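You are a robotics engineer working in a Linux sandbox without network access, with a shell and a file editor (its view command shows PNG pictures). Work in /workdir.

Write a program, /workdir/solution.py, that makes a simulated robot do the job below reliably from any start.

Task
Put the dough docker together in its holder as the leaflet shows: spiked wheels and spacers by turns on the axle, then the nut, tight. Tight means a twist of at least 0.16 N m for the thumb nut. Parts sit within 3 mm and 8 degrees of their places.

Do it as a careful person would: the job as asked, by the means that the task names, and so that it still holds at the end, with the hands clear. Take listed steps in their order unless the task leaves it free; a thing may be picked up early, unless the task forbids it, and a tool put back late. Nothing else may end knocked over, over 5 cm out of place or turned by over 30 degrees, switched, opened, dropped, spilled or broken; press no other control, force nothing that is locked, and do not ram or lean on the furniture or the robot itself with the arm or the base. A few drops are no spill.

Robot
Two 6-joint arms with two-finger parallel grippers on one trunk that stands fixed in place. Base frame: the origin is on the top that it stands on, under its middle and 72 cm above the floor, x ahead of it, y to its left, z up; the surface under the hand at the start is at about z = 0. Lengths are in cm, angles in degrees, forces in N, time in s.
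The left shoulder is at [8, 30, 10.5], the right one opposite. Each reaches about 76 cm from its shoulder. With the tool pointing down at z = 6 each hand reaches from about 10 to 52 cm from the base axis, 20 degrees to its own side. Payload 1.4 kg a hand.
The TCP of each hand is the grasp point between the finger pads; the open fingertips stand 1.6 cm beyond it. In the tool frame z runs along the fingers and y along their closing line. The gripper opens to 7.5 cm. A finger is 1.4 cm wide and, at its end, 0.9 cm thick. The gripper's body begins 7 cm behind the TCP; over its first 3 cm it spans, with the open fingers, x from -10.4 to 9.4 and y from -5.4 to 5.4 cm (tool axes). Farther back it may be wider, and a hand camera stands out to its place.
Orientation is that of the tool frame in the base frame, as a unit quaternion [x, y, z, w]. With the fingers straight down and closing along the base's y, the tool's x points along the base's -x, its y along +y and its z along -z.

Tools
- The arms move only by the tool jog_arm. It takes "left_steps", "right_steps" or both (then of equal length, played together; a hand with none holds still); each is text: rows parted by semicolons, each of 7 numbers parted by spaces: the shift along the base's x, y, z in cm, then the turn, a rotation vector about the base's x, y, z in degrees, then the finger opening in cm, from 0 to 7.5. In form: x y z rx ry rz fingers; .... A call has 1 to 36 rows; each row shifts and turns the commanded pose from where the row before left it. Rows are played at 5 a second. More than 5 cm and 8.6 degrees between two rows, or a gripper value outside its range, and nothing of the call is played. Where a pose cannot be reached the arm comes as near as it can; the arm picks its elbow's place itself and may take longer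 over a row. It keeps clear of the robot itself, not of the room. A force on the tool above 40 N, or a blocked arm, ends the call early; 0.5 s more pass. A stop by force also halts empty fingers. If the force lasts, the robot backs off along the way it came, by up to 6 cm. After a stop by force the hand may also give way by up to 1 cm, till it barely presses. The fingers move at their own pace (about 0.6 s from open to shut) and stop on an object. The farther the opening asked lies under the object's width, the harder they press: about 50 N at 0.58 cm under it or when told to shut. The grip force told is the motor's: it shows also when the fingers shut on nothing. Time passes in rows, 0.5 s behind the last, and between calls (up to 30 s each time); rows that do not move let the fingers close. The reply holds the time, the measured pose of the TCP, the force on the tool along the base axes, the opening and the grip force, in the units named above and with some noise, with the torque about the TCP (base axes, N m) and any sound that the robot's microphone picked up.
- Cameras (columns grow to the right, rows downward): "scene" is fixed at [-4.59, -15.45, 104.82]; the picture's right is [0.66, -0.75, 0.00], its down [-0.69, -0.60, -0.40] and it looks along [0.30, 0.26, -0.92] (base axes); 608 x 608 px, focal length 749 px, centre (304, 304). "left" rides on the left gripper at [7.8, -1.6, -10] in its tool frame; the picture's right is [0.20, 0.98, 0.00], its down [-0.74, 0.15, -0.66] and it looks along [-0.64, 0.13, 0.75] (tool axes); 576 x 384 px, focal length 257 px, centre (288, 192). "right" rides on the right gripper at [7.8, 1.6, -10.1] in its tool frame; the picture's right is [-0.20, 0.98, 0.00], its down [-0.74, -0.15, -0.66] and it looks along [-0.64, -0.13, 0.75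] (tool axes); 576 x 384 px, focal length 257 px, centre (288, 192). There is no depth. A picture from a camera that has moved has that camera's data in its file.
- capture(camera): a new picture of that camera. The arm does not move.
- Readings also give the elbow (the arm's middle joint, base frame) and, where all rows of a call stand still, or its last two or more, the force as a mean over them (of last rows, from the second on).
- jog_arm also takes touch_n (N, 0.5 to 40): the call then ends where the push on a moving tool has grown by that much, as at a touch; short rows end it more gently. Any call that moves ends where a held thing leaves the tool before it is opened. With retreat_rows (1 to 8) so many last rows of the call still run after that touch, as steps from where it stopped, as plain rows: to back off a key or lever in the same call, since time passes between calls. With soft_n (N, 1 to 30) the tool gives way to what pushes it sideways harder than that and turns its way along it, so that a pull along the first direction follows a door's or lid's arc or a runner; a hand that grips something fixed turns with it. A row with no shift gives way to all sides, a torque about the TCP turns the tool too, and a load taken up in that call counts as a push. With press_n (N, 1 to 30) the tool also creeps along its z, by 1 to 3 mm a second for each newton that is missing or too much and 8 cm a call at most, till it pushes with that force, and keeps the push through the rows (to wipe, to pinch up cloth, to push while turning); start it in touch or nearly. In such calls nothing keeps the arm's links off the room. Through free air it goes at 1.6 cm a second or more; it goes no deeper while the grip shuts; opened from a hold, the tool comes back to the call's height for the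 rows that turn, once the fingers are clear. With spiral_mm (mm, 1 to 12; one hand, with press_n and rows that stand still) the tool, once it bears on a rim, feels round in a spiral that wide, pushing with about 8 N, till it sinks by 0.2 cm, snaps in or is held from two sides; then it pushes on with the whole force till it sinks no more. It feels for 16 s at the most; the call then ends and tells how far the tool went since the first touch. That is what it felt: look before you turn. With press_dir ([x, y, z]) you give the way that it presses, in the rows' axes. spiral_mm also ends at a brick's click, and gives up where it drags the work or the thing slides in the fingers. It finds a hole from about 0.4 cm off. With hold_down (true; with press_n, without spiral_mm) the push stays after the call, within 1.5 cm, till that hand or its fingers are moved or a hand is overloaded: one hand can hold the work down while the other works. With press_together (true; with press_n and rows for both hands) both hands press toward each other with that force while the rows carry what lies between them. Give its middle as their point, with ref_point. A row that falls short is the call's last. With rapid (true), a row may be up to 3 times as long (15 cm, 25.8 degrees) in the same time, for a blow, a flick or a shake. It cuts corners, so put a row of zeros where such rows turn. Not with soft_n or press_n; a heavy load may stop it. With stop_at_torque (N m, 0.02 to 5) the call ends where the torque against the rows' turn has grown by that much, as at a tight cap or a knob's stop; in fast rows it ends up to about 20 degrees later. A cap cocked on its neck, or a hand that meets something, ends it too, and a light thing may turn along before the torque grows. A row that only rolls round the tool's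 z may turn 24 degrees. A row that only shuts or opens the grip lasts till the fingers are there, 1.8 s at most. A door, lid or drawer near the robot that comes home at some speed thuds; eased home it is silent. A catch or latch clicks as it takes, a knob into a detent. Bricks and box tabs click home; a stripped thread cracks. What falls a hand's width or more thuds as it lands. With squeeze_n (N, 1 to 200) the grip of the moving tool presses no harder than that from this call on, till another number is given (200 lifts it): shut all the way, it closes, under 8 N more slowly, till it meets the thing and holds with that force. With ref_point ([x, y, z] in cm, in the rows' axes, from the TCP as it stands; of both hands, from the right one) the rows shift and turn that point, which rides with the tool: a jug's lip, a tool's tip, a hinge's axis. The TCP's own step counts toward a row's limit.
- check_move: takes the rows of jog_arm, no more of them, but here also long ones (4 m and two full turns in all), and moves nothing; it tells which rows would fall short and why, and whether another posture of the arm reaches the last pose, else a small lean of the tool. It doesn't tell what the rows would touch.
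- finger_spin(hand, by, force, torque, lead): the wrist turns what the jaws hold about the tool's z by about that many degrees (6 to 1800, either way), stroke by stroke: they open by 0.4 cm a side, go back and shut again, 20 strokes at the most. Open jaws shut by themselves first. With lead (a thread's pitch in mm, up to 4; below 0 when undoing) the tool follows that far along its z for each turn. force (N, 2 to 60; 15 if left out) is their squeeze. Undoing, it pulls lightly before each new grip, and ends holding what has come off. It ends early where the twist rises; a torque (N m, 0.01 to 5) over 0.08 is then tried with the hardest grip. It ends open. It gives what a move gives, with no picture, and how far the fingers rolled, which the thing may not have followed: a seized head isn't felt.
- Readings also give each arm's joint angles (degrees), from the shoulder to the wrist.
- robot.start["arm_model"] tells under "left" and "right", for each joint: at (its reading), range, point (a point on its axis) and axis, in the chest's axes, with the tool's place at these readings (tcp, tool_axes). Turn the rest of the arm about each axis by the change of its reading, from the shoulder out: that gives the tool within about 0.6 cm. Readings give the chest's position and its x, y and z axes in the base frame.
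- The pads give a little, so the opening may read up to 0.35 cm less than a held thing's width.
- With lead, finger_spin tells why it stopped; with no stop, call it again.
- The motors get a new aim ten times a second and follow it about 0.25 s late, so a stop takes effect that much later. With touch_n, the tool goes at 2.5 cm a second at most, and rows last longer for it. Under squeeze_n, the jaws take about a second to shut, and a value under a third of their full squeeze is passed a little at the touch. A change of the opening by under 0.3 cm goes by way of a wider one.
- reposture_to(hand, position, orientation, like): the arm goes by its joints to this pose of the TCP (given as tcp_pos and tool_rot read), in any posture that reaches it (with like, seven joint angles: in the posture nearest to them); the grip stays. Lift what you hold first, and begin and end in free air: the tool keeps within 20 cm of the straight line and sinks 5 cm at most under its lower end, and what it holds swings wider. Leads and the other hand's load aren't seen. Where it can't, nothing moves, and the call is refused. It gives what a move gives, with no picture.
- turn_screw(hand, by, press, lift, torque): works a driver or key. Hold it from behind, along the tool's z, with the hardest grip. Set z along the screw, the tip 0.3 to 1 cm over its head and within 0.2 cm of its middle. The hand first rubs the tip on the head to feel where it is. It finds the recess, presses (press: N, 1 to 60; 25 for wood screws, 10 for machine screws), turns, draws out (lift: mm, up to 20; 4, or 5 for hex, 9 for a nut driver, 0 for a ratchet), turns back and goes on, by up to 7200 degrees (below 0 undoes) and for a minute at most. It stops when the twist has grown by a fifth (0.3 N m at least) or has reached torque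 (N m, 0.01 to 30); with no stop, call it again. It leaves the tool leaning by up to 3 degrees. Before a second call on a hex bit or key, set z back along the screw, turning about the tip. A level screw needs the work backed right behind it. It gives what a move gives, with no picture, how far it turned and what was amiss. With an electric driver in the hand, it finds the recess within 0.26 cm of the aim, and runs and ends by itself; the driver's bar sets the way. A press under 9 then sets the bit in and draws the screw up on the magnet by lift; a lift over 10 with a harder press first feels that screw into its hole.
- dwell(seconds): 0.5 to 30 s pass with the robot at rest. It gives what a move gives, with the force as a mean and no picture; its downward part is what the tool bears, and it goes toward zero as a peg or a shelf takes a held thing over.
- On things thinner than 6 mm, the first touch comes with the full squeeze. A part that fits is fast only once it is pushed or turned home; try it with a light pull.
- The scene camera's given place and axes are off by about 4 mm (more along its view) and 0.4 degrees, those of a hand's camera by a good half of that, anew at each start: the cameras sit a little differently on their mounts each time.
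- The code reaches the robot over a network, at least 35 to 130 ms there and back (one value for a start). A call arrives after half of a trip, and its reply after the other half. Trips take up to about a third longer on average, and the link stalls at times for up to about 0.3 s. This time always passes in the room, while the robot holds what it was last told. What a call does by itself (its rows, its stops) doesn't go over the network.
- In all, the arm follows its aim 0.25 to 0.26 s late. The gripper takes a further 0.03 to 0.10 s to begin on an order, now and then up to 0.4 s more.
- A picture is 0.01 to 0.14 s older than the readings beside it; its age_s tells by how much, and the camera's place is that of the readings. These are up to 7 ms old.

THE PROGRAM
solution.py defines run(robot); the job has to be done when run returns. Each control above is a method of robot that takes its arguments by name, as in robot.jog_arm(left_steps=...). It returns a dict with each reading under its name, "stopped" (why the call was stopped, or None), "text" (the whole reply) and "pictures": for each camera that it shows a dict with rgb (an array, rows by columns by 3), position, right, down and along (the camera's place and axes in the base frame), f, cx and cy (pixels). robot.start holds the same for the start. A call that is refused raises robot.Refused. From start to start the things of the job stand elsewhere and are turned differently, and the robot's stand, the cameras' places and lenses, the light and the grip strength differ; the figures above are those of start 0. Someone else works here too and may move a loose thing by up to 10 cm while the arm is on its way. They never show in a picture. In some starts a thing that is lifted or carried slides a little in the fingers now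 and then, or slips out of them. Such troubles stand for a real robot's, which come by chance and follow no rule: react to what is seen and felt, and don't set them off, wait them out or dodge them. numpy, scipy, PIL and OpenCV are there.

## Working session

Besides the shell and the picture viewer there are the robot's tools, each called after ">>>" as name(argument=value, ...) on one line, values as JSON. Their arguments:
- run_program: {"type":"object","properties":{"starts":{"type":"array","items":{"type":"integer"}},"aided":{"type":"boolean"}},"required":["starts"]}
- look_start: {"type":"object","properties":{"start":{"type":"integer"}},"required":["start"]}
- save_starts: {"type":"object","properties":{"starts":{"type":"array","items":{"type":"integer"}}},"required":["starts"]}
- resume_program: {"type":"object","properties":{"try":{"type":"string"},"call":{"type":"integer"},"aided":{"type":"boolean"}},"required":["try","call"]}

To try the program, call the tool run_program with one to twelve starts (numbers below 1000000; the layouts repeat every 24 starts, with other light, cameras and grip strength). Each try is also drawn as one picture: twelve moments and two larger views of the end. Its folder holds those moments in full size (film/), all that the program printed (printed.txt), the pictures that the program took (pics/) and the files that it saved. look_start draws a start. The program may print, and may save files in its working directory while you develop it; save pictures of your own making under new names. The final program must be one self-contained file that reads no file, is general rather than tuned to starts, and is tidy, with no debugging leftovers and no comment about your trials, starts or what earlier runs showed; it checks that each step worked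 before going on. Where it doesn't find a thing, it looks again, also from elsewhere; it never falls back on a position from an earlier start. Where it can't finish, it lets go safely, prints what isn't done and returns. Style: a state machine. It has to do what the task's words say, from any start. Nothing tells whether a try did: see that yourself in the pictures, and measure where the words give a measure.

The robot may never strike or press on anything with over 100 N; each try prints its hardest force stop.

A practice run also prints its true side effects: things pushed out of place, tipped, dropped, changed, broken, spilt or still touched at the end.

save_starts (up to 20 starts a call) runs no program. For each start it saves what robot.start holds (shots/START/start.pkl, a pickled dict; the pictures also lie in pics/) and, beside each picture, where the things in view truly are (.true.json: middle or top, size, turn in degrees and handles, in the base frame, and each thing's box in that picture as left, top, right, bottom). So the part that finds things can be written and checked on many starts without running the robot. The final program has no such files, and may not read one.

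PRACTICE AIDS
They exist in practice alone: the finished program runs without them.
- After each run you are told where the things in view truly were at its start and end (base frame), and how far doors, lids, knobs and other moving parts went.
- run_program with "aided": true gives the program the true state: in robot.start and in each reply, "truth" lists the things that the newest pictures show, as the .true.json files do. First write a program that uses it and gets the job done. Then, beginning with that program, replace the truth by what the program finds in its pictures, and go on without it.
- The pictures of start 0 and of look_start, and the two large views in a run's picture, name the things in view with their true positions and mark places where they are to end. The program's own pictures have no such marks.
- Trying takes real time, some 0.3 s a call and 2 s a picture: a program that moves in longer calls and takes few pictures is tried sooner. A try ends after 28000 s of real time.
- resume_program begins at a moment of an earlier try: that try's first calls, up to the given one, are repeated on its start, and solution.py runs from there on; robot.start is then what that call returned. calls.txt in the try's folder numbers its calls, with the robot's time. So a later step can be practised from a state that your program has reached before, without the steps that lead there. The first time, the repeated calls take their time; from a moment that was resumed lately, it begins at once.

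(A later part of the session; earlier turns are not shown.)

```bash
cd /workdir; cat src/a_head.py src/b_chain.py src/c_things.py
```

```text
"""Put the dough docker together: wheels and spacers by turns on the axle, then the nut, tight.

Lengths are in cm and angles in degrees.  Poses are 4 x 4 matrices in the base frame.
"""
from contextlib import suppress
from dataclasses import dataclass
from enum import Enum, auto

import cv2
import numpy as np
from scipy import ndimage
from scipy.spatial.transform import Rotation

HANDS = ("left", "right")
UP = np.array([0.0, 0.0, 1.0])


# ---------------------------------------------------------------- geometry

def norm(v):
    return np.linalg.norm(v, axis=-1)


def unit(v):
    return v / norm(v)[..., None]


def rotation(vector):
    vector = np.asarray(vector, float)
    return Rotation.from_rotvec(vector.reshape(-1, 3), degrees=True).as_matrix().reshape(*vector.shape, 3)


def turn_between(a, b):
    """The rotation vector, about the base axes, that turns pose a into pose b."""
    change = b[..., :3, :3] @ np.swapaxes(a[..., :3, :3], -1, -2)
    return Rotation.from_matrix(change.reshape(-1, 3, 3)).as_rotvec(degrees=True).reshape(change.shape[:-1])


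def pose(place=(0, 0, 0), axes=np.eye(3)):
    place = np.asarray(place, float)
    result = np.zeros((*np.broadcast_shapes(place.shape[:-1], axes.shape[:-2]), 4, 4))
    result[..., :3, :3], result[..., :3, 3], result[..., 3, 3] = axes, place, 1
    return result


def carry(frame, points):
    """Points given in a frame, in the coordinates that the frame is given in."""
    return np.asarray(points, float) @ np.swapaxes(frame[..., :3, :3], -1, -2) + (
        frame[..., None, :3, 3] if np.ndim(points) > 1 else frame[..., :3, 3])


def heading(azimuth):
    angle = np.radians(azimuth)
    return np.stack([np.cos(angle), np.sin(angle), np.zeros_like(angle)], -1)


def bearing(vector):
    return np.degrees(np.arctan2(vector[..., 1], vector[..., 0]))


def hand_axes(azimuth, lean):
    """Tool axes with level closing line and the fingers leaning from straight down toward an azimuth."""
    return rotation(np.multiply.outer(azimuth, UP)) @ rotation(np.multiply.outer(180 - lean, [0, 1, 0]))


# ---------------------------------------------------------------- kinematics

LINK_MASS = np.array([1.5, 1.0, 0.45, 0.4, 0.7])
JOINT_MARGIN = 2.5


class Chain:
    """Kinematics of one arm.

    `error` holds six numbers each for the joints' zero offsets, their sag under weight, their backlash,
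    and the turn and shift of the arm's foot.
    """

    def __init__(self, model, chest):
        self.joints = [i for i, (low, high) in enumerate(model["range"]) if high > low]
        self.at, self.range, points, axes = (np.array(model[key], float)[self.joints]
                                             for key in ("at", "range", "point", "axis"))
        self.points, self.axes = carry(chest, points), unit(axes @ chest[:3, :3].T)
        self.tool = chest @ pose(model["tcp"], Rotation.from_matrix(np.transpose(model["tool_axes"])).as_matrix())
        self.foot = self.points[0] * [1, 1, 0]
        self.error = np.zeros((4, 6))

    def forward(self, q):
        """The tool's pose, and a point on and the direction of each joint's axis."""
        turns = rotation((q - self.at)[..., None] * self.axes)
        links = pose(self.points - (turns @ self.points[..., None])[..., 0], turns)
        for i in range(1, 6):
            links[..., i, :, :] = links[..., i - 1, :, :] @ links[..., i, :, :]
        points = (links[..., :3, :3] @ self.points[..., None])[..., 0] + links[..., :3, 3]
        return links[..., 5, :, :] @ self.tool, points, (links[..., :3, :3] @ self.axes[..., None])[..., 0]

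    def load(self, q):
        """The torque of the arm's weight about each joint, in N m."""
        tool, points, axes = self.forward(q)
        ends = np.concatenate([points[..., 2:, :], (points[..., 5:, :] + tool[..., None, :3, 3]) / 2], -2)
        moments = LINK_MASS[:, None] * (points[..., 1:, :] + ends) / 2
        beyond = np.triu(np.ones((6, 5)), -1)
        levers = beyond @ moments - (beyond @ LINK_MASS)[:, None] * points
        return np.sum(axes * np.cross(levers, -0.098 * UP), -1)

    def less_backlash(self, reading, way):
        """The joints' angles; `way` tells, from -1 to 1, which way each moved last."""
        return reading - self.error[2] * way

    def true(self, q):
        """As forward, for the arm as it truly stands."""
        offset, sag, _, foot = self.error
        tool, points, axes = self.forward(q + offset + sag * self.load(q))
        seat = pose(self.foot + foot[3:], rotation(foot[:3])) @ pose(-self.foot)
        return seat @ tool, carry(seat, points), axes @ seat[:3, :3].T

    def solve(self, target, seed=None):
        """Angles that truly give the target pose(s), and the misses left in place and in direction."""
        if seed is None:
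            swing = (bearing(target[..., :3, 3] - self.foot) - bearing(self.tool[:3, 3] - self.foot)) * self.axes[0, 2]
            seed = np.stack(np.broadcast_arrays(self.at[0] + swing, 5.0, 110.0, 50.0, 90.0, 0.0), -1)
        q = np.array(np.broadcast_to(seed, (*target.shape[:-2], 6)))
        low, high = self.range[:, 0] + JOINT_MARGIN, self.range[:, 1] - JOINT_MARGIN
        for _ in range(40):
            tool, points, axes = self.true(q)
            shift, twist = target[..., :3, 3] - tool[..., :3, 3], turn_between(tool, target)
            miss = np.concatenate([shift, 0.05 * twist], -1)[..., None]
            slope = np.concatenate([np.radians(np.cross(axes, tool[..., None, :3, 3] - points)), 0.05 * axes], -1)
            for _ in range(2):
                step = np.linalg.solve(slope @ np.swapaxes(slope, -1, -2) + 1e-5 * np.eye(6), slope @ miss)[..., 0]
                slope = slope * ~(((q <= low) & (step < 0)) | ((q >= high) & (step > 0)))[..., None]
            largest = np.abs(step).max(-1, keepdims=True)
            q = np.clip(q + step * 25 / np.maximum(largest, 25), low, high)
            if largest.max() < 0.005:
                break
        return q, norm(shift), norm(twist)


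# ---------------------------------------------------------------- the things of the job

def ring(radius, z=0.0, count=32):
    return radius * heading(np.arange(count) * 360 / count) + z * UP


def drum(radius, low, high, top_radius=None, count=32):
    return np.vstack([ring(radius, low, count), ring(top_radius or radius, high, count)])


def block(x0, x1, y0, y1, z0, z1):
    return np.array([(x, y, z) for x in (x0, x1) for y in (y0, y1) for z in (z0, z1)], float)


@dataclass(frozen=True, eq=False)
class Kind:
    name: str
    radius: float
    height: float
    solids: list            # convex pieces about the middle
    core: float = 0.0       # radius of what is solid seen from above
    widths: tuple = ()      # finger openings that a good grip reads
    opening: float = 0.0
    sure_fit: float = 0.0   # how well its silhouette must fit where it is not expected
    period: float = 0.0     # the turn after which it looks the same; 0 if round

    @property
    def rim(self):
        """How high the bore's dark mouth lies over the underside."""
        return self.height - 0.08


SPIKE = drum(0.42, 1.75, 2.9, 0.13, 12) @ rotation([0, 90, 0]).T
WHEEL = Kind("wheel", 2.9, 1.4, [drum(1.8, -0.5, 0.5), drum(1.0, -0.7, 0.7)]
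             + [SPIKE @ rotation(30 * k * UP).T for k in range(12)], 1.9, (5.2, 6.0), 7.2, 0.7, 30)
SPACER = Kind("spacer", 0.95, 1.2, [drum(0.95, -0.6, 0.6)], 0.9, (1.5, 2.0), 3.4, 0.8)
NUT = Kind("nut", 1.6, 1.7, [drum(1.6, -0.45, 0.85)], 1.5, (2.85, 3.3), 4.6, 0.83)
THREAD = Kind("thread", 0.4, 1.4, [np.vstack([drum(0.4, -1.4, -0.1), ring(0.3)])])
BORE = Kind("bore", 0.43, 0.0, [ring(0.43)])
ORDER = [WHEEL, SPACER] * 4 + [WHEEL, NUT]

# The holder with the frame in it, in axes at the foot of the axle with x along the handle.
PLATE = block(-4, 16.5, -3.5, 3.5, 0, 1)
HANDLE = block(6.6, 17.8, -1.2, 1.2, 6.7, 9.1)
HOLDER = [PLATE, HANDLE, block(-2, 5, -2, 2, 0, 2), block(3.6, 6.6, -2.2, 2.2, 0, 8.4),
          block(12.7, 14.7, -2.3, 2.3, 0, 9.1)]
SEATS = 2.0 + np.cumsum([0] + [kind.height for kind in ORDER])      # where each part's underside belongs
AXLE_TOP = 15.4

# The hand's camera, its bracket and the wrist's motor, in the tool frame.
HAND_REAR = [block(7, 9.6, -2.9, 2.9, -12, -9), block(0, 7, -1, 1, -12.5, -11), block(-14, -8, -3, 3, -18, -13)]


def hand_solids(opening):
    """Convex pieces of a gripper, in its tool frame."""
    blade = [(0.6, 1.7, 0.45), (-0.7, 1.7, 0.45), (0.7, 0.8, 0.9),
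             (1.3, -6.2, 2.6), (-5.5, -6.2, 2.6), (-5.5, -3.3, 1.6)]
    heel = [(-5.5, -3.3, 1.6), (-9.3, -5.0, 1.6), (-9.4, -7.0, 2.0), (-5.5, -7.0, 2.6)]
    fingers = [np.array([(x, side * (opening / 2 + y), z) for x, z, thick in piece for y in (0, thick)])
               for piece in (blade, heel) for side in (-1, 1)]
    return fingers + [block(-9.4, 0.8, -4.8, 4.8, -8.7, -6.2), block(-7.2, -1.6, -2.8, 2.8, -16, -8.7)]
```

```bash
cd /workdir; cat src/d_view.py src/e_world.py src/f_room.py
```

```text
# ---------------------------------------------------------------- pictures

FAIR_FIT = 0.6          # how well a silhouette must fit to be taken for a thing that is expected there
GRID_STEP = 0.25
GRID = GRID_STEP * np.mgrid[-64:272, -304:304, 0:1][..., 0].transpose(1, 2, 0)      # the cells of maps of the table


def sample(image, spots, outside=0.0):
    spots = np.asarray(spots, np.float32)
    return cv2.remap(np.asarray(image, np.float32), spots.reshape(-1, spots.shape[-2], 2), None, cv2.INTER_LINEAR,
                     borderValue=outside).reshape(*spots.shape[:-1], *image.shape[2:])


def mean_within(image, inner, outer):
    """The mean of a map of the table over a ring round each cell."""
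    steps = np.arange(-int(outer / GRID_STEP), int(outer / GRID_STEP) + 1) * GRID_STEP
    radius = np.hypot(*np.meshgrid(steps, steps))
    kernel = ((radius >= inner) & (radius <= outer)).astype(np.float32)
    return cv2.filter2D(image, -1, kernel / kernel.sum())


class View:
    """One picture, with its colours taken relative to the table's wood."""

    def __init__(self, camera, picture, q=None, way=None):
        self.camera, self.q, self.way, self.tool, self.f = camera, q, way, None, picture["f"]
        self.middle = np.array([picture["cx"], picture["cy"]]) - 0.5
        axes = np.transpose([picture[key] for key in ("right", "down", "along")])
        self.told = self.pose = pose(picture["position"], Rotation.from_matrix(axes).as_matrix())
        self.sights, self.settled = [], False
        light = np.log(cv2.GaussianBlur(picture["rgb"].astype(np.float32), (0, 0), 0.7) + 4)
        warmth, bright = light[..., 0] - light[..., 2], light.mean(-1)
        green = light[..., 1] - bright
        wood = (warmth > 0.24) & (warmth < 0.8) & (np.abs(green - 0.03) < 0.06) & (bright > 3.8)
        for _ in range(3):
            tone = [np.median(image[wood]) if wood.any() else 0 for image in (warmth, green, bright)]
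            wood = (np.abs(warmth - tone[0]) < 0.15) & (np.abs(green - tone[1]) < 0.05) & (bright > tone[2] - 0.9)
        self.warmth, self.bright, self.wood = warmth - tone[0], bright - tone[2], wood
        self.hidden = np.zeros(wood.shape, np.uint8)

    def drop_images(self):
        """Keep only the camera's data and what was sighted."""
        self.warmth = self.bright = self.wood = self.hidden = None

    def pixels(self, points):
        local = (points - self.pose[:3, 3]) @ self.pose[:3, :3]
        return self.middle + self.f * local[..., :2] / np.maximum(local[..., 2:], 0.5)

    def ray(self, pixel):
        return self.pose[:3, :3] @ np.append((pixel - self.middle) / self.f, 1)

    def at_height(self, pixel, z):
        ray = self.ray(pixel)
        return self.pose[:3, 3] + ray * (z - self.pose[2, 3]) / ray[2]

    def nearest(self, pixel, point):
        """The point of a pixel's ray that is nearest to another."""
        ray = unit(self.ray(pixel))
        return self.pose[:3, 3] + ray * ((point - self.pose[:3, 3]) @ ray)

    def plumb(self, pixel, point):
        """The point straight over or under another that comes nearest to a pixel."""
        rise = self.slope(point)[:, 2]
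        return point + UP * ((pixel - self.pixels(point)) @ rise) / (rise @ rise)

    def slope(self, point):
        """How a point's pixel changes as the point moves."""
        x, y, z = (point - self.pose[:3, 3]) @ self.pose[:3, :3]
        return self.f / z * np.array([[1, 0, -x / z], [0, 1, -y / z]]) @ self.pose[:3, :3].T

    def cover(self, solids, rim=0):
        """The pixels that some convex solids cover."""
        mask = np.zeros_like(self.hidden)
        for solid in solids:
            ahead = solid[(solid - self.pose[:3, 3]) @ self.pose[:3, 2] > 1]
            if len(ahead) > 2:
                cv2.fillConvexPoly(mask, cv2.convexHull(self.pixels(ahead).round().astype(np.int32)), 1)
        return cv2.dilate(mask, np.ones((2 * rim + 1,) * 2, np.uint8))

    def from_above(self, image, z=0.0, outside=0.0):
        return sample(image, self.pixels(GRID + z * UP), outside)

    def coloured_like(self, kind):
        grey = (self.warmth < -0.22) & (self.warmth > -0.7)
        return {WHEEL: grey & (self.bright > -0.15), SPACER: self.warmth < -0.8, THREAD: grey,
                NUT: (self.bright < -0.7) & (self.warmth > -0.75) & (self.warmth < 0.1)}[kind]

    def outline(self, solids):
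        """Points on the silhouette of some convex solids, and the outward normals there."""
        spots = [self.pixels(solid) for solid in solids]
        corner = np.vstack(spots).min(0) - 1
        mask = np.zeros(np.minimum((np.vstack(spots).max(0) + 1 - corner) * 4, 2000).astype(int)[::-1], np.uint8)
        for spot in spots:
            cv2.fillConvexPoly(mask, cv2.convexHull(((spot - corner) * 4).round().astype(np.int32)), 1)
        line = max(cv2.findContours(mask, cv2.RETR_EXTERNAL, cv2.CHAIN_APPROX_NONE)[0], key=len)[:, 0] / 4 + corner
        along = ndimage.gaussian_filter1d(line, 3, axis=0, order=1, mode="wrap")
        every = max(2, len(line) // 250)
        return line[::every], unit(along[::every, ::-1] * [-1, 1] + 1e-9)

    def match(self, kind, frame, reach):
        """Shift a thing's silhouette onto the edges in the picture: the shift in pixels, and the fit from 0 to 1."""
        points, normals = self.outline([carry(frame, solid) for solid in kind.solids])
        image, contrast = {WHEEL: (self.warmth, 0.4), THREAD: (self.warmth, 0.4), SPACER: (self.warmth, 1.0),
                           NUT: (self.bright, 0.8), BORE: (self.bright, 0.6)}[kind]
        edges = np.dstack([cv2.Sobel(image, -1, *way) for way in ((1, 0), (0, 1))]) * (0.5 / contrast)
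        seen = sample(self.hidden, points, 1) < 0.5
        if seen.mean() < 0.35:
            return np.zeros(2), 0.0
        points, normals, shift = points[seen], normals[seen], np.zeros(2)
        for step, count in ((1.0, int(reach)), (0.3, 3), (0.06, 4)):
            steps = np.arange(-count, count + 1) * step
            shifts = shift + np.stack(np.meshgrid(steps, steps), -1).reshape(-1, 2)
            fits = np.tanh(np.sum(sample(edges, points + shifts[:, None]) * normals, -1)).mean(1)
            shift = shifts[fits.argmax()]
        found = sample(edges, points + shift)
        return shift, np.mean(np.sum(found * normals, -1) / (norm(found) + 0.1))

    def measure(self, kind, place, reach=3, yaw=None):
        """Look for an upright thing near a place."""
        def trial(turn, within):
            return (*self.match(kind, pose(place, rotation(turn * UP)), within), turn)

        if kind.period and yaw is None:
            yaw = max((trial(turn, reach) for turn in np.arange(0, kind.period, 5)), key=lambda t: t[1])[2]
        turns = yaw + np.array([-2.0, 0, 2]) if kind.period else [0.0]
        shift, fit, yaw = max((trial(turn, reach) for turn in turns), key=lambda t: t[1])
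        return Sight(kind, self.pixels(place) + shift, fit, yaw)

    def share(self, mask, z, inner, outer):
        """For each cell of the table, how much of what can be seen of a ring round it lies in a mask."""
        clear = self.hidden == 0
        within, seen = (mean_within(self.from_above(image, z), inner, outer) for image in (mask & clear, clear))
        return within / np.maximum(seen, 0.6)

    def parts(self):
        """The parts that lie on the table in this picture."""
        found = []
        for kind in (WHEEL, SPACER, NUT):
            like, around = self.coloured_like(kind), (kind.radius + 0.6, kind.radius + 1.5)
            score = self.share(like, kind.height / 2, 0, kind.core) - self.share(like, kind.height / 2, *around)
            peaks = (score > 0.55) & (score == ndimage.maximum_filter(score, int(2 * kind.radius / GRID_STEP)))
            for place in GRID[peaks & (self.share(self.wood, 0, *around) > 0.4)] + kind.height / 2 * UP:
                scale = self.f / norm(place - self.pose[:3, 3])
                if scale * kind.radius > 4 and all(norm(self.pixels(place) - s.pixel) > scale for s in found):
                    sight = self.measure(kind, place, 2 + 0.5 * scale)
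                    found.append(self.measure(kind, self.at_height(sight.pixel, place[2]), 1, sight.yaw))
        return [sight for sight in found if sight.fit > FAIR_FIT]


@dataclass(eq=False)
class Sight:
    kind: Kind
    pixel: np.ndarray
    fit: float
    yaw: float = 0.0
    mark: object = None


# ---------------------------------------------------------------- what is where, and how the readings err

# How far off each unknown may be: zero offsets, sag, backlash, the foot, and the camera's mount.
ARM_DOUBT = [1, 1, 1, 2.5, 2.5, 2.5] + [0.001, 0.1, 0.1, 0.3, 0.3, 0.3] + [0.12, 0.05, 0.05, 0.05, 0.1, 0.05] \
    + [0.4, 1.2, 0.2, 0.8, 0.3, 0.35] + [0.25] * 3 + [0.2] * 3
SCENE_DOUBT = [0.5] * 3 + [0.5, 0.5, 0.8]
SHAKE = np.array([0.06, 0.05, 0.05, 0.05, 0.06, 0.05])      # what the joints have of their own in one picture
SLOTS = {"left": slice(0, 30), "right": slice(30, 60), "scene": slice(60, 66)}


@dataclass(eq=False)
class Mark:
    """A thing that stands still while it is seen from several places."""
    kind: Kind
    place: np.ndarray
    yaw: float = 0.0
    there: bool = True
    sightings: int = 0


class World:
    """Fits the places of the things and the errors of arms and cameras to all pictures together."""

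    def __init__(self, chains):
        self.chains, self.views, self.marks = chains, [], []
        self.doubt = np.array(ARM_DOUBT * 2 + SCENE_DOUBT)
        self.errors = np.zeros_like(self.doubt)
        self.spread = np.diag(self.doubt ** 2)

    def loose(self, kind=None):
        return [m for m in self.marks if m.there and m.kind is not THREAD and kind in (None, m.kind)]

    def add(self, mark):
        self.marks.append(mark)
        self.spread = np.pad(self.spread, (0, 3))
        self.spread[-3:, -3:] = np.diag([1.0, 1.0, 0.0004])
        return mark

    def place_camera(self, view):
        """Set the view's true pose.  Returns how each error turns (radians) and shifts the camera."""
        errors = self.errors[SLOTS[view.camera]]
        view.pose = view.told @ pose(errors[-3:], rotation(errors[-6:-3]))
        turns, shifts = [], []

        def hinge(axes, through):
            turns.append(np.radians(axes))
            shifts.append(np.cross(through, np.radians(axes)))

        def free(frame):
            hinge(frame[:3, :3].T, frame[:3, 3])
            turns.append(np.zeros((3, 3)))
            shifts.append(frame[:3, :3].T)

        if view.camera in self.chains:
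            chain = self.chains[view.camera]
            chain.error = errors[:24].reshape(4, 6)
            view.tool, points, axes = chain.true(chain.less_backlash(view.q, view.way))
            view.pose = view.tool @ np.linalg.inv(chain.forward(view.q)[0]) @ view.pose
            for share in (np.ones(6), chain.load(view.q), -view.way):
                hinge(axes * share[:, None], points)
            free(pose(chain.foot))
        free(view.pose)
        return np.vstack(turns), np.vstack(shifts)

    def predict(self, view, marks):
        """The marks' pixels in a view, their slopes by all unknowns, and the covariance of their noise."""
        turns, shifts = self.place_camera(view)
        slopes, noise = np.zeros((len(marks), 2, len(self.spread))), []
        for slope, mark in zip(slopes, marks):
            by_place, column = view.slope(mark.place), len(self.errors) + 3 * self.marks.index(mark)
            slope[:, SLOTS[view.camera]] = -by_place @ (np.cross(turns, mark.place) + shifts).T
            slope[:, column:column + 3] = by_place
            noise += [0.2 ** 2 + (norm(by_place[0]) * (0.03 if mark.kind is THREAD else 0.012)) ** 2] * 2
        slopes = slopes.reshape(-1, len(self.spread))
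        shake = slopes[:, SLOTS[view.camera]][:, :6] * SHAKE * (view.camera in self.chains)
        return np.array([view.pixels(m.place) for m in marks]).ravel(), slopes, np.diag(noise) + shake @ shake.T

    def adjust(self, rounds=2):
        for _ in range(rounds):
            heights = [(0, 0, (AXLE_TOP if m.kind is THREAD else m.kind.height / 2) - m.place[2]) for m in self.marks]
            doubts = [(1, 1, 0.1 if m.kind is THREAD else 0.02) for m in self.marks]
            weights = np.append(self.doubt, doubts) ** -2.0
            normal, pull = np.diag(weights), weights * np.append(-self.errors, heights)
            for view in self.views:
                pixels, slopes, noise = self.predict(view, [s.mark for s in view.sights])
                miss = np.concatenate([s.pixel for s in view.sights]) - pixels
                if view.settled:
                    noise += np.diag(np.repeat(np.maximum(norm(miss.reshape(-1, 2)) - 1, 0) ** 2, 2))
                view.settled = True
                weighted = np.linalg.solve(noise, slopes).T
                normal, pull = normal + weighted @ slopes, pull + weighted @ miss
            self.spread = np.linalg.inv(normal)
            change, shifts = np.split(self.spread @ pull, [len(self.errors)])
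            self.errors = self.errors + change
            for mark, shift in zip(self.marks, shifts.reshape(-1, 3)):
                mark.place = mark.place + shift
        for view in self.views:
            self.place_camera(view)

    def pair(self, view, sights):
        """The largest set of (sight, mark) pairs that one camera pose explains."""
        marks = [m for m in self.loose() if (m.place - view.pose[:3, 3]) @ view.pose[:3, 2] > 3]
        if not marks:
            return []
        pixels, slopes, noise = self.predict(view, marks)
        options = [(s, m, slice(2 * i, 2 * i + 2)) for s in sights for i, m in enumerate(marks) if s.kind is m.kind]

        def grow(option, expected, spread):
            pairs, total = [], 0.0
            while True:
                misfit = {}
                for k, (sight, mark, rows) in enumerate(options):
                    if all(sight is not s and mark is not m for s, m in pairs) and (pairs or k == option):
                        miss = sight.pixel - expected[rows]
                        misfit[k] = miss @ np.linalg.solve(spread[rows, rows], miss)
                if not misfit or min(misfit.values()) > 16:
                    return len(pairs) - total / 40, pairs
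                sight, mark, rows = options[min(misfit, key=misfit.get)]
                gain = spread[:, rows] @ np.linalg.inv(spread[rows, rows])
                expected, spread = expected + gain @ (sight.pixel - expected[rows]), spread - gain @ spread[rows]
                pairs, total = pairs + [(sight, mark)], total + min(misfit.values())

        spread = slopes @ self.spread @ slopes.T + 4 * noise
        return max((grow(k, pixels, spread) for k in range(len(options))), key=lambda t: t[0], default=(0, []))[1]

    def include(self, view, sights):
        view.sights, view.settled = view.sights + sights, False
        if view.sights and view not in self.views:
            self.views = self.views[-119:] + [view]
        self.adjust()

    def absorb(self, view):
        """Bring the marks up to date with a picture of the table."""
        sights = view.parts()
        pairs = self.pair(view, sights)
        for sight, mark in pairs:
            sight.mark = mark
        self.include(view, [sight for sight, _ in pairs])
        for sight, mark in pairs:
            sight.pixel = view.measure(mark.kind, view.at_height(sight.pixel, mark.place[2]), 1, sight.yaw).pixel
            mark.yaw, mark.sightings = sight.yaw, mark.sightings + 1
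        trusted = view.camera == "scene" or sum(v.camera == view.camera for v in self.views) > 2
        missed, fresh = [mark for mark in self.loose() if all(mark is not m for _, m in pairs)], []
        for sight in sights:
            steep = unit(view.ray(sight.pixel))[2] < (-0.25 if view.camera == "scene" else -0.5)
            if steep and not sight.mark and sight.fit > sight.kind.sure_fit:
                place = view.at_height(sight.pixel, sight.kind.height / 2)
                if trusted or all(m.kind is not sight.kind or norm(m.place - place) > 10 for m in missed):
                    sight.mark = self.add(Mark(sight.kind, place, sight.yaw))
                    fresh.append(sight)
        for mark in missed if trusted else []:
            spots = view.pixels(mark.place + ring(0.6 * mark.kind.core))
            replaced = any(norm(s.mark.place - mark.place) < s.kind.radius + mark.kind.core for s in fresh)
            mark.there = not replaced and sample(view.wood & (view.hidden == 0), spots).mean() < 0.8
        self.include(view, fresh)


# ---------------------------------------------------------------- room for the hands

def box_distance(points, box):
    """Level distance from a box's footprint, below zero inside it."""
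    out = np.maximum(box.min(0)[:2] - points[..., :2], points[..., :2] - box.max(0)[:2])
    return norm(np.maximum(out, 0)) + np.minimum(out.max(-1), 0)


def on_map(cells, points, outside):
    return sample(cells, (points[..., 1::-1] - GRID[0, 0, 1::-1]) / GRID_STEP, outside)


def hand_points(opening):
    """Points all over a gripper and its camera, in the tool frame."""
    solids = hand_solids(opening) + HAND_REAR
    shares = np.linspace(0, 0.5, 4)[:, None, None, None]
    points = np.vstack([(solid + shares * (solid[:, None] - solid)).reshape(-1, 3) for solid in solids])
    return points[np.unique(np.round(points / [0.7, 0.4, 0.7]), axis=0, return_index=True)[1]]


class Room:
    """The holder's place, and what else the hands must keep clear of."""

    def __init__(self, world):
        self.world, self.stack_top = world, 0.0
        feet = [chain.foot for chain in world.chains.values()]
        self.plates = [foot + block(-3.6, 3.6, -10, 10, 0, 0.8) for foot in feet]
        self.posts = [(foot, 5.0, 14.0) for foot in feet] + [(np.zeros(3), 5.3, 4.0), (np.zeros(3), 3.5, 14.0)]
        self.views, self.holder, self.unknown_distance = [], None, None

    def solids(self):
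        """Convex pieces of the robot's stand and of the holder with the stack."""
        pieces = self.plates + [place + drum(radius, 0, top) for place, radius, top in self.posts]
        if self.holder is not None:
            pieces += [carry(self.holder, solid) for solid in HOLDER + [drum(WHEEL.radius, 0, self.stack_top)]]
        return pieces

    def add(self, view):
        bare = cv2.erode(np.uint8(view.wood & (view.hidden == 0)), None)
        self.views.append((view, bare, view.coloured_like(SPACER)))
        del self.views[30:-50]

    def bare_table(self):
        votes = sum(view.from_above(bare) > 0.5 for view, bare, _ in self.views)
        return ndimage.binary_opening(votes > 0, iterations=2)

    def find_holder(self):
        """Find a plate among bare wood with a blue handle over it."""
        height = HANDLE[:, 2].mean()
        votes = sum(view.from_above(blue, height) for view, _, blue in self.views)
        seen = sum(view.from_above(np.ones(blue.shape), height) for view, _, blue in self.views)
        maps = ((votes / np.maximum(seen, 1), HANDLE), (np.float32(~self.bare_table()), PLATE))
        around = GRID_STEP * np.mgrid[-80:81, -80:81, 0:1][..., 0].transpose(1, 2, 0)

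        def trial(yaw):
            score = 0
            for cells, box in maps:
                distance = box_distance(around @ rotation(yaw * UP), box)
                inside, band = distance < 0, (distance > 0) & (distance < 1.5)
                score = score + cv2.filter2D(cells, -1, np.float32(inside / inside.sum() - band / band.sum()))
            return score.max(), yaw, GRID.reshape(-1, 3)[score.argmax()]

        rough = max(map(trial, np.arange(0, 360, 10.0)), key=lambda t: t[0])[1]
        score, yaw, place = max(map(trial, rough + np.arange(-6, 6.1)), key=lambda t: t[0])
        note("holder", score, yaw, place)  #dev
        self.holder = pose(place, rotation(yaw * UP)) if score > 0.8 else None
        return self.holder is not None

    def find_obstacles(self):
        """Whatever is neither bare table nor a known thing is an obstacle of unknown height."""
        known = self.known_gaps(GRID, self.world.marks) < 1.2
        unknown = ndimage.binary_opening(~(self.bare_table() | known), iterations=2)
        self.unknown_distance = GRID_STEP * (ndimage.distance_transform_edt(~unknown)
                                             - ndimage.distance_transform_edt(unknown))

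    def known_gaps(self, points, marks):
        """How far points are from the robot's stand, the holder, the stack and some loose parts."""
        local, axle = carry(np.linalg.inv(self.holder), points), self.holder[:3, 3]
        posts = self.posts + [(axle, 0.6, AXLE_TOP), (axle, WHEEL.radius, self.stack_top)] \
            + [(m.place, m.kind.radius, m.kind.height) for m in marks if m.kind is not THREAD]
        sides = [(box_distance(points, box), box[:, 2].max()) for box in self.plates] \
            + [(box_distance(local, box), box[:, 2].max()) for box in HOLDER] \
            + [(norm((points - place)[..., :2]) - radius, top) for place, radius, top in posts]
        return np.min([np.maximum(side, points[..., 2] - top) for side, top in sides], 0)

    def level_gaps(self, points, floor):
        """How far points are from all that is known, and their spots on the table from all that is not."""
        return np.minimum(self.known_gaps(points, self.world.loose()), on_map(self.unknown_distance, floor, 0.0))

    def clearance(self, tools, opening, target=None):
        """The cm that a hand has to spare at these poses, and a merit for keeping clear even of tall obstacles."""
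        local = hand_points(opening)
        points, margin = carry(tools, local), 0.06 * norm(local - [0, 0, 1.7])
        known = self.known_gaps(points, [mark for mark in self.world.loose() if mark is not target])
        side = on_map(self.unknown_distance, points, 10.0)
        low, high, tall = (np.min(np.maximum(side, points[..., 2] - top) - margin, -1) for top in (6, 11, 40))
        spare = np.minimum(np.min(known - margin, -1), low).clip(max=1.5)
        return spare, spare + 2 * spare.clip(max=0.3) + 0.4 * high.clip(max=1) + 0.1 * tall.clip(max=1)

    def in_sight(self, eyes, point):
        """Whether the holder and the stack leave the view from some places to a point free."""
        rays = point + np.linspace(0.1, 0.9, 15)[:, None] * (eyes[:, None] - point)
        return self.known_gaps(rays, []).min(-1) > 0.5
```

```bash
cd /workdir; cat src/g_arm.py
```

```text
# ---------------------------------------------------------------- moving an arm

TRAVEL_HEIGHT = 21.5
FRICTION_LAG = np.array([0.4, 0.6, 0.6, 0.55, 0.55, 0.5])       # first guess of how far each joint trails its aim
MOST_LAG = 1.8
LEAD_IN = np.array([1.5, 0, 0, 0, 2.0, 2.0])    # the joints that a descent leaves still come from this far off


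class Setback(Exception):
    """A step did not work."""


def shifted(frame, shift):
    return pose(frame[..., :3, 3] + shift, frame[..., :3, :3])


def eased(rows):
    """The shares of a move done after each row, for a move that would take so many rows at its top speed."""
    count = int(rows) + 3
    speed = np.minimum(np.minimum(np.arange(count) + 1, np.arange(count)[::-1] + 0.5), 2)
    return (np.cumsum(speed) / speed.sum())[:, None]


def at_travel_height(frame):
    return shifted(frame, (TRAVEL_HEIGHT - frame[2, 3]) * UP)


class Arm:
    """Moves one arm along paths of joint angles, each aim leading by the lag that it has learnt."""

    def __init__(self, robot, hand):
        start = robot.start
        self.robot, self.hand, self.side = robot, hand, 1 if hand == "left" else -1
        self.chain = Chain(start["arm_model"][hand], pose(start["chest position"], np.transpose(start["chest axes"])))
        self.lag, self.way = np.array([-FRICTION_LAG, FRICTION_LAG]), np.zeros(6)
        self.read(start)
        self.aim, self.opening = self.reading, min(self.width, 7.5)
        self.parked = self.lost = self.adrift = False
        self.eye = carry(np.linalg.inv(self.pose), start["pictures"][hand]["position"])

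    def read(self, reply):
        """Take the joint readings, refined by the finer reading of the TCP."""
        self.width, self.torque = reply[f"{self.hand}_grip_width"], reply[f"{self.hand}_torque"][2]
        self.force = reply[f"{self.hand}_wrist_force"]  #dev
        q = np.array(reply[f"{self.hand}_joint angles"])[self.chain.joints]
        tool, points, axes = self.chain.forward(q)
        slope = np.radians(np.cross(axes, tool[:3, 3] - points))
        miss = reply[f"{self.hand}_tcp_pos"] - tool[:3, 3]
        self.reading = q + slope @ np.linalg.solve(slope.T @ slope + 1e-3 * np.eye(3), miss)

    @property
    def angles(self):
        return self.chain.less_backlash(self.reading, self.way)

    @property
    def pose(self):
        return self.chain.true(self.angles)[0]

    def solids(self):
        """Convex pieces that cover the arm."""
        tool, points, _ = self.chain.true(self.angles)
        links = [np.vstack([end + drum(5, -5, 5, count=8) for end in ends]) for ends in zip(points, points[1:])]
        return links + [carry(tool, solid) for solid in hand_solids(self.width) + HAND_REAR]

    def solve(self, target):
        return self.chain.solve(target)[0]

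    def reaches(self, targets):
        q, shift, twist = self.chain.solve(targets)
        return (shift < 0.03) & (twist < 0.3) & np.all(q - LEAD_IN > self.chain.range[:, 0] + 1, -1)

    def path(self, goals, pace=1.0):
        """Eased steps through some joint angles, with the TCP's radius, bearing and height changing evenly."""
        steps = [self.angles]
        for goal in goals:
            ends = np.array([steps[-1], goal])
            tools = self.chain.true(ends)[0]
            span = tools[:, :3, 3] - self.chain.foot
            polar = np.stack([norm(span[:, :2]), bearing(span), span[:, 2]], -1)
            rows = max(norm(span[1] - span[0]) / 3.2, norm(turn_between(*tools)) / 6, np.ptp(ends, axis=0).max() / 7)
            share = eased(rows / pace)
            seeds = ends[0] + share * (ends[1] - ends[0])
            radius, swing, height = (polar[0] + share * (polar[1] - polar[0])).T
            places = self.chain.foot + radius[:, None] * heading(swing) + height[:, None] * UP
            steps.extend(self.chain.solve(pose(places, self.chain.true(seeds)[0][:, :3, :3]), seeds)[0])
        return np.array(steps[1:])

    def rows(self, aims):
        tools = self.chain.forward(np.vstack([self.aim, aims]))[0]
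        rows = np.c_[np.diff(tools[:, :3, 3], axis=0), turn_between(tools[:-1], tools[1:]), [self.opening] * len(aims)]
        return {f"{self.hand}_steps": "; ".join(" ".join(f"{value:.4f}" for value in row) for row in rows)}

    def aims(self, path):
        """The aims that make the joints follow a path, which way each has moved last, and how far."""
        aims, last = [self.aim], self.angles
        lead, way, swept = self.aim - last, self.way, np.zeros(6)
        for q in path:
            step, last = q - last, q
            lead = lead + (np.where(step > 0, self.lag[1], self.lag[0]) - lead) * np.minimum(abs(step) / 0.25, 1)
            way, swept = np.clip(way + step / 0.15, -1, 1), np.clip(swept + step, -1, 1)
            tools = self.chain.forward(np.array([aims[-1], q + lead]))[0]
            rows = int(max(norm(tools[1, :3, 3] - tools[0, :3, 3]) / 4.6, norm(turn_between(*tools)) / 8)) + 1
            aims.extend(np.linspace(aims[-1], q + lead, rows + 1)[1:])
        return np.array(aims[1:]), way, swept

    def allowed(self, goals, slack=0.0):
        """Whether the robot can go through these joint angles, and so many cm round the last of them."""
        aims = self.aims(self.path(goals))[0]
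        around = shifted(self.chain.true(aims[-1])[0], ring(slack, -slack, 6))
        aims = np.vstack([aims[::-(len(aims) // 30 + 1)][::-1], self.chain.solve(around, aims[-1])[0]])
        try:
            reply = self.robot.check_move(**self.rows(aims))
        except self.robot.Refused:
            return False
        self.verdict = reply["text"]  #dev
        return "fall short" not in reply["text"]

    def anchor(self):
        """Make the robot's commanded pose the aim again; after a row that fell short it is not known."""
        tool = self.chain.forward(self.aim)[0]
        with suppress(self.robot.Refused):
            self.robot.reposture_to(hand=self.hand, position=tool[:3, 3].tolist(),
                                    orientation=Rotation.from_matrix(tool[:3, :3]).as_quat().tolist(),
                                    like=np.insert(self.aim, 2, 0).tolist())
            self.adrift = False
        note("   anchor", not self.adrift)  #dev

    def play(self, aims, **options):
        """Send the aims.  Returns why the call was stopped, if it was."""
        if self.adrift:
            self.anchor()
        self.parked = False
        for first in range(0, len(aims), 36):
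            batch = aims[first:first + 36]
            reply = self.robot.jog_arm(**self.rows(batch), **options)
            self.read(reply)
            self.aim, self.lost = batch[-1], "left the tool" in (reply["stopped"] or "")
            if reply["stopped"] or "out of reach" in reply["text"]:
                self.aim, self.adrift = self.reading, not reply["stopped"]
                note("STOP", self.hand, [l for l in reply["text"].split("\n") if not l.startswith(("time", "left_", "right_", "chest", "left joints", "right joints"))])  #dev
                return reply["stopped"] or "a pose was out of reach"
            if "leant on" in reply["text"]:
                return "it touched something"
        return None

    def follow(self, path, learn=True, **options):
        """Go along a path, and learn how far the joints trail.  Returns why the arm was stopped, if it was."""
        aims, self.way, swept = self.aims(path)
        stop = self.play(aims, **options)
        if learn and not stop:
            trail = np.clip(self.aim - self.angles, -MOST_LAG, MOST_LAG)
            for lag, moved in zip(self.lag, (swept < -0.4, swept > 0.4)):
                lag += 0.6 * moved * (trail - lag)
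        return stop

    def move(self, *goals, pace=1.0, **options):
        stop = self.follow(self.path(goals, pace), **options)
        if stop:
            raise Setback(f"the {self.hand} arm was stopped: {stop}")

    def shift(self, shift, **options):
        self.move(self.chain.solve(shifted(self.pose, shift), self.angles)[0], **options)

    def grip(self, opening, **options):
        self.opening = opening
        self.play(np.tile(self.aim, (2, 1)), **options)

    def route(self, target):
        """Goals that lead up to the travel height and over to a pose's place."""
        rise, over = self.chain.solve(at_travel_height(self.pose), self.angles)[0], self.solve(at_travel_height(target))
        return [rise, over] if self.pose[2, 3] < TRAVEL_HEIGHT - 1 else [over]

    def descent(self, target):
        """Goals that come down on a pose with each joint always from the same side."""
        return [self.solve(shifted(target, 1.8 * UP)) - LEAD_IN, self.solve(target)]

    def settle(self, target, tolerance, point=(0, 0, 0)):
        """Come down on a pose anew until a point of the tool misses its place by little."""
        for _ in range(4):
            miss = carry(target, point) - carry(self.pose, point)
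            note("   settle", miss, turn_between(self.pose, target), self.aim - self.angles)  #dev
            if norm(miss[:2]) < tolerance and abs(miss[2]) < 0.6:
                break
            self.move(*self.descent(target))

    def park(self):
        """Stretch the arm aside, with its elbow out of the other's way, but not far out, where walls may be."""
        if not self.parked:
            self.move(*self.route(pose((39, 48 * self.side, 0), hand_axes(28 * self.side, 30))))
            self.parked = True
```

```bash
cd /workdir; sed -n 1,290p src/h_job.py
```

```text
# ---------------------------------------------------------------- the job

# Where the left hand looks at the table from (x, y, azimuth, lean); the right hand mirrors them.
LOOKOUTS = [(30, 28, -30, 22), (38, 18, -75, 25), (34, 10, -120, 25), (20, 15, -55, 25), (13, 6, -20, 25),
            (14, 6, -85, 25)]
OUTER_LOOKOUTS = [(12, 48, 105, 22), (24, 40, 60, 22), (28, 34, 10, 22), (30, 14, -10, 22)]
AZIMUTHS = np.arange(-180, 180, 5.0)
LEANS = (-30, -15, 0, 10, 20, 25, 30, 35, 40)
THREADING_LEANS = (20, 25, 30)  # the arms reach the axle's top only with leaning fingers
SQUEEZE = 22
HOVER = 2.5                     # gap between a part and the axle's tip while they are lined up
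PROBES = [(0, 0), (0, 0), (0.15, 0), (-0.15, 0), (0, 0.15), (0, -0.15), (0.28, 0), (-0.28, 0)]
NUT_START, NUT_SEAT = 14.7, 13.85       # the nut's underside on the first turn of the thread, and on the stack
NUT_LEAN = 25
TWIST = 0.28                    # N m on the nut, beyond the joints' friction; 0.16 counts as tight
MOST_STEPS, MOST_TOURS = 220, 3


class State(Enum):
    SURVEY = auto()
    SEARCH = auto()
    LOOK_ROUND = auto()
    CHOOSE = auto()
    GRASP = auto()
    THREAD = auto()
    LOWER = auto()
    VERIFY = auto()
    LEVEL = auto()
    SET_DOWN = auto()
    SCREW = auto()
    TIGHTEN = auto()
    RECOVER = auto()
    FINISH = auto()
    DONE = auto()


@dataclass
class Plan:
    """How to take a part; one taken with a lean that is of no use at the axle is first set down elsewhere."""
    mark: Mark
    arm: Arm
    azimuth: float
    lean: float
    direct: bool

    def takes(self, mark):
        return norm(self.mark.place - mark.place) < 1

    def like(self, other, within):
        return self.takes(other.mark) and self.arm is other.arm \
            and max(abs(wrapped(self.azimuth - other.azimuth)), abs(self.lean - other.lean)) < within


def grasp_pose(place, azimuth, lean):
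    """The tool's pose with the fingertips just clear of the table, on either side of a place."""
    cos, sin = heading(lean)[:2]
    height = 1.7 * cos + 0.6 * abs(sin) + 0.15
    behind = ((height - 0.7) * sin - lean / 200) / cos
    return pose(place * [1, 1, 0] + height * UP - behind * heading(azimuth), hand_axes(azimuth, lean))


def wrapped(angle, period=360):
    return (angle + period / 2) % period - period / 2


class Job:
    def __init__(self, robot):
        self.robot, self.arms = robot, [Arm(robot, hand) for hand in HANDS]
        self.world = World({arm.hand: arm.chain for arm in self.arms})
        self.room = Room(self.world)
        self.view = self.tip = self.plan = self.entry = self.stroke = None
        self.tried, self.refused, self.idle_torques = [], [], []
        self.held = None        # the mouth of the bore of the part in the fingers, in the tool frame
        self.seated, self.tours, self.nut_height = 0, 0, NUT_START
        self.surveyed = self.unverified = self.levelled = self.tight = False
        self.setbacks = 0  #dev
        self.troubles = (Setback, robot.Refused, ValueError, IndexError, cv2.error)

    def run(self):
        state, steps = State.SURVEY, 0
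        while state is not State.DONE:
            steps += 1
            state = state if steps < MOST_STEPS else State.FINISH
            note("==", state.name, self.seated)  #dev
            try:
                state = getattr(self, state.name.lower())()
            except self.troubles as trouble:
                print(f"{state.name.lower()}: {trouble}")
                if not isinstance(trouble, Setback): traceback.print_exc(file=sys.stdout)  #dev
                self.setbacks += 1  #dev
                state = State.RECOVER

    @property
    def kind(self):
        return ORDER[self.seated]

    # ------------------------------------------------------------ looking

    def look(self, arm=None):
        camera = arm.hand if arm else "scene"
        picture = self.robot.capture(camera=camera)["pictures"][camera]
        if self.view:
            self.view.drop_images()
        view = self.view = View(camera, picture, arm.reading, arm.way) if arm else View(camera, picture)
        self.world.place_camera(view)
        if arm:
            view.hidden = view.cover([carry(view.tool, solid) for solid in hand_solids(arm.width)])
        return view

    def scan(self, arm=None):
        """Take a picture and learn from it what lies on the table."""
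        view = self.look(arm)
        fingers = view.hidden
        solids = self.room.solids() + [solid for other in self.arms if other is not arm for solid in other.solids()]
        if arm and self.held is not None:
            solids.append(carry(view.tool, self.held) + drum(self.kind.radius + 0.3, -self.kind.height - 0.3, 0.3))
        view.hidden = fingers | view.cover(solids, 1)
        self.world.absorb(view)
        self.room.add(view)
        view.hidden = fingers
        return view

    def tour(self, arm, lookouts):
        """Look at the table with a hand's camera; each further tour for the same thing looks a little differently."""
        self.make_way(arm)
        for x, y, azimuth, lean in lookouts:
            azimuth += (0, 20, -20)[self.tours % 3]
            route = arm.route(pose((x, y * arm.side, 0), hand_axes(azimuth * arm.side, lean)))
            if arm.allowed(route):
                arm.move(*route)
                self.scan(arm)

    def sight_tip(self, view, reach=0.5):
        """The axle's tip on this picture's ray to it, if it shows clearly."""
        sight = view.measure(THREAD, self.tip.place, reach * norm(view.slope(self.tip.place)[0]))
        note("   tip fit %.2f" % sight.fit, sight.pixel - view.pixels(self.tip.place))  #dev
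        if sight.fit < 0.72:
            return None
        sight.mark, self.tip.sightings = self.tip, self.tip.sightings + 1
        self.world.include(view, [sight])
        return view.nearest(sight.pixel, self.tip.place)

    def well_gripped(self):
        """A wheel that is only to be laid elsewhere may also be held between its spikes."""
        least, most = self.kind.widths
        return (least if self.plan.direct else min(least, 2 * self.kind.core - 0.5)) < self.plan.arm.width < most

    def sight_bore(self, view, expected):
        """The pixel of the bore of the part in the fingers.  Light may fall into it, so that it shows but faintly."""
        sight = view.measure(BORE, expected, 11)
        note("   bore fit %.2f" % sight.fit, sight.pixel - view.pixels(expected), self.plan.arm.width)  #dev
        as_expected = norm(sight.pixel - view.pixels(expected)) < 3.5
        if sight.fit < (0.55 if as_expected else 0.78) or not self.well_gripped():
            raise Setback(f"the {self.kind.name} is not well between the fingers")
        return sight.pixel

    def sight_held(self, view):
        """Where the held part's bore is now; a clear shift is taken for a slide up or down in the fingers."""
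        bore = carry(view.tool, self.held)
        pixel = self.sight_bore(view, bore)
        if norm(pixel - view.pixels(bore)) > 2.5:
            bore = view.plumb(pixel, bore)
        bore = view.nearest(pixel, bore)
        self.held = carry(np.linalg.inv(view.tool), bore)
        return bore

    def seat_share(self, view):
        """How much of the seat of the part that is due shows that part's colour."""
        seat = self.tip.place * [1, 1, 0] + (AXLE_TOP if self.kind is NUT else SEATS[self.seated]) * UP
        face = view.cover([seat + ring(0.8 if self.seated else WHEEL.core - 0.3)])
        axle = view.cover([seat + drum(0.5, 0, AXLE_TOP - seat[2])])
        return view.coloured_like(self.kind)[face > axle].mean()

    # ------------------------------------------------------------ planning

    def over_tip(self, azimuth, lean, gap):
        """The tool's pose that has the held part, or one as it would be held, so far over the axle's tip."""
        if self.held is None:
            return shifted(grasp_pose(self.tip.place, azimuth, lean), (self.tip.place[2] + gap) * UP)
        axes = hand_axes(azimuth, lean)
        return pose(self.tip.place + (gap + self.kind.rim) * UP - axes @ self.held, axes)

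    def entries(self, arm, lean):
        """Azimuths from which an arm can thread a part, first those with bare table behind the tip."""
        over = self.over_tip(AZIMUTHS, lean, HOVER)
        fine = arm.reaches(shifted(over, 1.8 * UP)) & arm.reaches(shifted(over, -8 * UP))
        eyes = carry(over, arm.eye)[:, None, None]
        rays = self.tip.place + np.array([0.3, -0.6, -1.5])[:, None, None] * UP - eyes
        behind = (eyes + rays * (np.array([8.0, 4.0, 0.7])[:, None] - eyes[..., 2:]) / rays[..., 2:])
        bare = self.room.level_gaps(behind, behind[:, :, 2:]).min((1, 2)).clip(max=2.2)
        cost = np.abs(wrapped(AZIMUTHS - bearing(self.tip.place - arm.chain.foot))) / 40 - bare
        return [azimuth for _, azimuth in sorted(zip(cost[fine], AZIMUTHS[fine]))]

    def plans(self, mark, direct, least_spare):
        """The ways of taking a part that leave the hand enough room, the best first."""
        rated = []
        azimuths = AZIMUTHS[::3] + mark.yaw % 15 if mark.kind.period else AZIMUTHS[::2]
        for lean in LEANS:
            grasps = grasp_pose(mark.place, azimuths, lean)
            spare, merit = self.room.clearance(grasps, mark.kind.opening, mark)
            for arm, other in (self.arms, self.arms[::-1]):
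                span, apart = mark.place - arm.chain.foot, norm((carry(grasps, -18 * UP) - other.chain.foot)[:, :2])
                strain = np.abs(wrapped(azimuths - bearing(span))) / 200 + abs(norm(span) - 28) / 50 \
                    + abs(lean - 20) / 40 + (18 - apart).clip(min=0) / 3
                seen = self.room.in_sight(carry(shifted(grasps, 2.2 * UP), arm.eye), mark.place)
                fine = arm.reaches(grasps) & arm.reaches(shifted(grasps, 4 * UP)) & (spare > least_spare)
                for k in np.flatnonzero(fine):
                    plan = Plan(mark, arm, azimuths[k], lean, direct[arm, lean] and seen[k])
                    plan.dev = "merit %.2f spare %.2f seen %d" % (merit[k], spare[k], seen[k])  #dev
                    repeats = sum(plan.like(earlier, 20) for earlier in self.tried)
                    rated.append((merit[k] - strain[k] + plan.direct + seen[k] - 1.5 * repeats, plan))
        return [plan for _, plan in sorted(rated, key=lambda t: -t[0])]

    def make_way(self, arm):
        for other in self.arms:
            if other is not arm:
                other.park()

    # ------------------------------------------------------------ the states

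    def survey(self):
        """Find the parts, the holder and the axle's tip, and with them the errors of arms and cameras."""
        self.make_way(None)
        self.room.holder, self.tip = None, None
        self.scan()
        for arm in self.arms:
            self.tour(arm, LOOKOUTS)
            if not self.room.find_holder():
                continue
            self.room.find_obstacles()
            self.tip = self.tip or self.world.add(Mark(THREAD, self.room.holder[:3, 3] + AXLE_TOP * UP))
            tried = []
            for azimuth in self.entries(arm, 28):
                route = arm.route(shifted(self.over_tip(azimuth, 28, 0), -1.5 * heading(azimuth)))
                if len(tried) < 3 and all(abs(azimuth - other) >= 25 for other in tried) and arm.allowed(route):
                    arm.move(*route)
                    self.sight_tip(self.scan(arm), 0.6 if self.tip.sightings else 1.3)
                    tried.append(azimuth)
        if not self.tip or self.tip.sightings < 2:
            self.tours += 1
            return State.SURVEY if self.tours < MOST_TOURS else State.FINISH
        self.room.holder[:2, 3], self.tours, self.surveyed = self.tip.place[:2], 0, True
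        note("tip", self.tip.place, [(m.kind.name, m.sightings, m.place[:2]) for m in self.world.loose()])  #dev
        return State.CHOOSE

    def search(self):
        """Look for the part that is due from all sides."""
        if self.tours >= MOST_TOURS:
            print(f"no {self.kind.name} can be seen and reached")
            return State.FINISH
        for arm in self.arms:
            self.tour(arm, OUTER_LOOKOUTS + LOOKOUTS)
        self.tours, self.refused = self.tours + 1, []
        return State.LOOK_ROUND

    def look_round(self):
        """See where things lie now, with the arms out of the picture."""
        self.make_way(None)
        self.scan()
        note("   marks", [(m.kind.name, m.sightings, m.place[:2]) for m in self.world.loose()])  #dev
        return State.CHOOSE

    def choose(self):
        """Pick a part, an arm and a direction.  Parts near the axle go first, as the stack will be in their way."""
        def rank(mark):
            return norm((mark.place - self.tip.place)[:2]) + 10 * (mark.sightings < 2) \
                + 6 * sum(plan.takes(mark) for plan in self.tried)

        self.room.find_obstacles()
        direct = {(arm, lean): lean in THREADING_LEANS and len(self.entries(arm, lean)) > 8
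                  for arm in self.arms for lean in LEANS}
        for least_spare in (-0.1, -0.7):
            for mark in sorted(self.world.loose(self.kind), key=rank):
                for plan in self.plans(mark, direct, least_spare):
                    if not any(plan.like(other, 4) for other in self.refused):
                        self.make_way(plan.arm)
                        grasp, plan.arm.opening = grasp_pose(mark.place, plan.azimuth, plan.lean), mark.kind.opening
                        note("plan", plan.mark.place, plan.arm.hand, plan.azimuth, plan.lean, plan.direct, plan.dev)  #dev
                        if plan.arm.allowed(plan.arm.route(grasp) + plan.arm.descent(grasp), 0.4):
                            self.plan = plan
                            return State.GRASP
                        note("     ", plan.arm.verdict[:150])  #dev
                        self.refused.append(plan)
        return State.SEARCH

    def locate(self, place):
        """The planned part's place by the hand's camera; the place last known if it is hidden or lies askew."""
        mark, view = self.plan.mark, self.scan(self.plan.arm)
```

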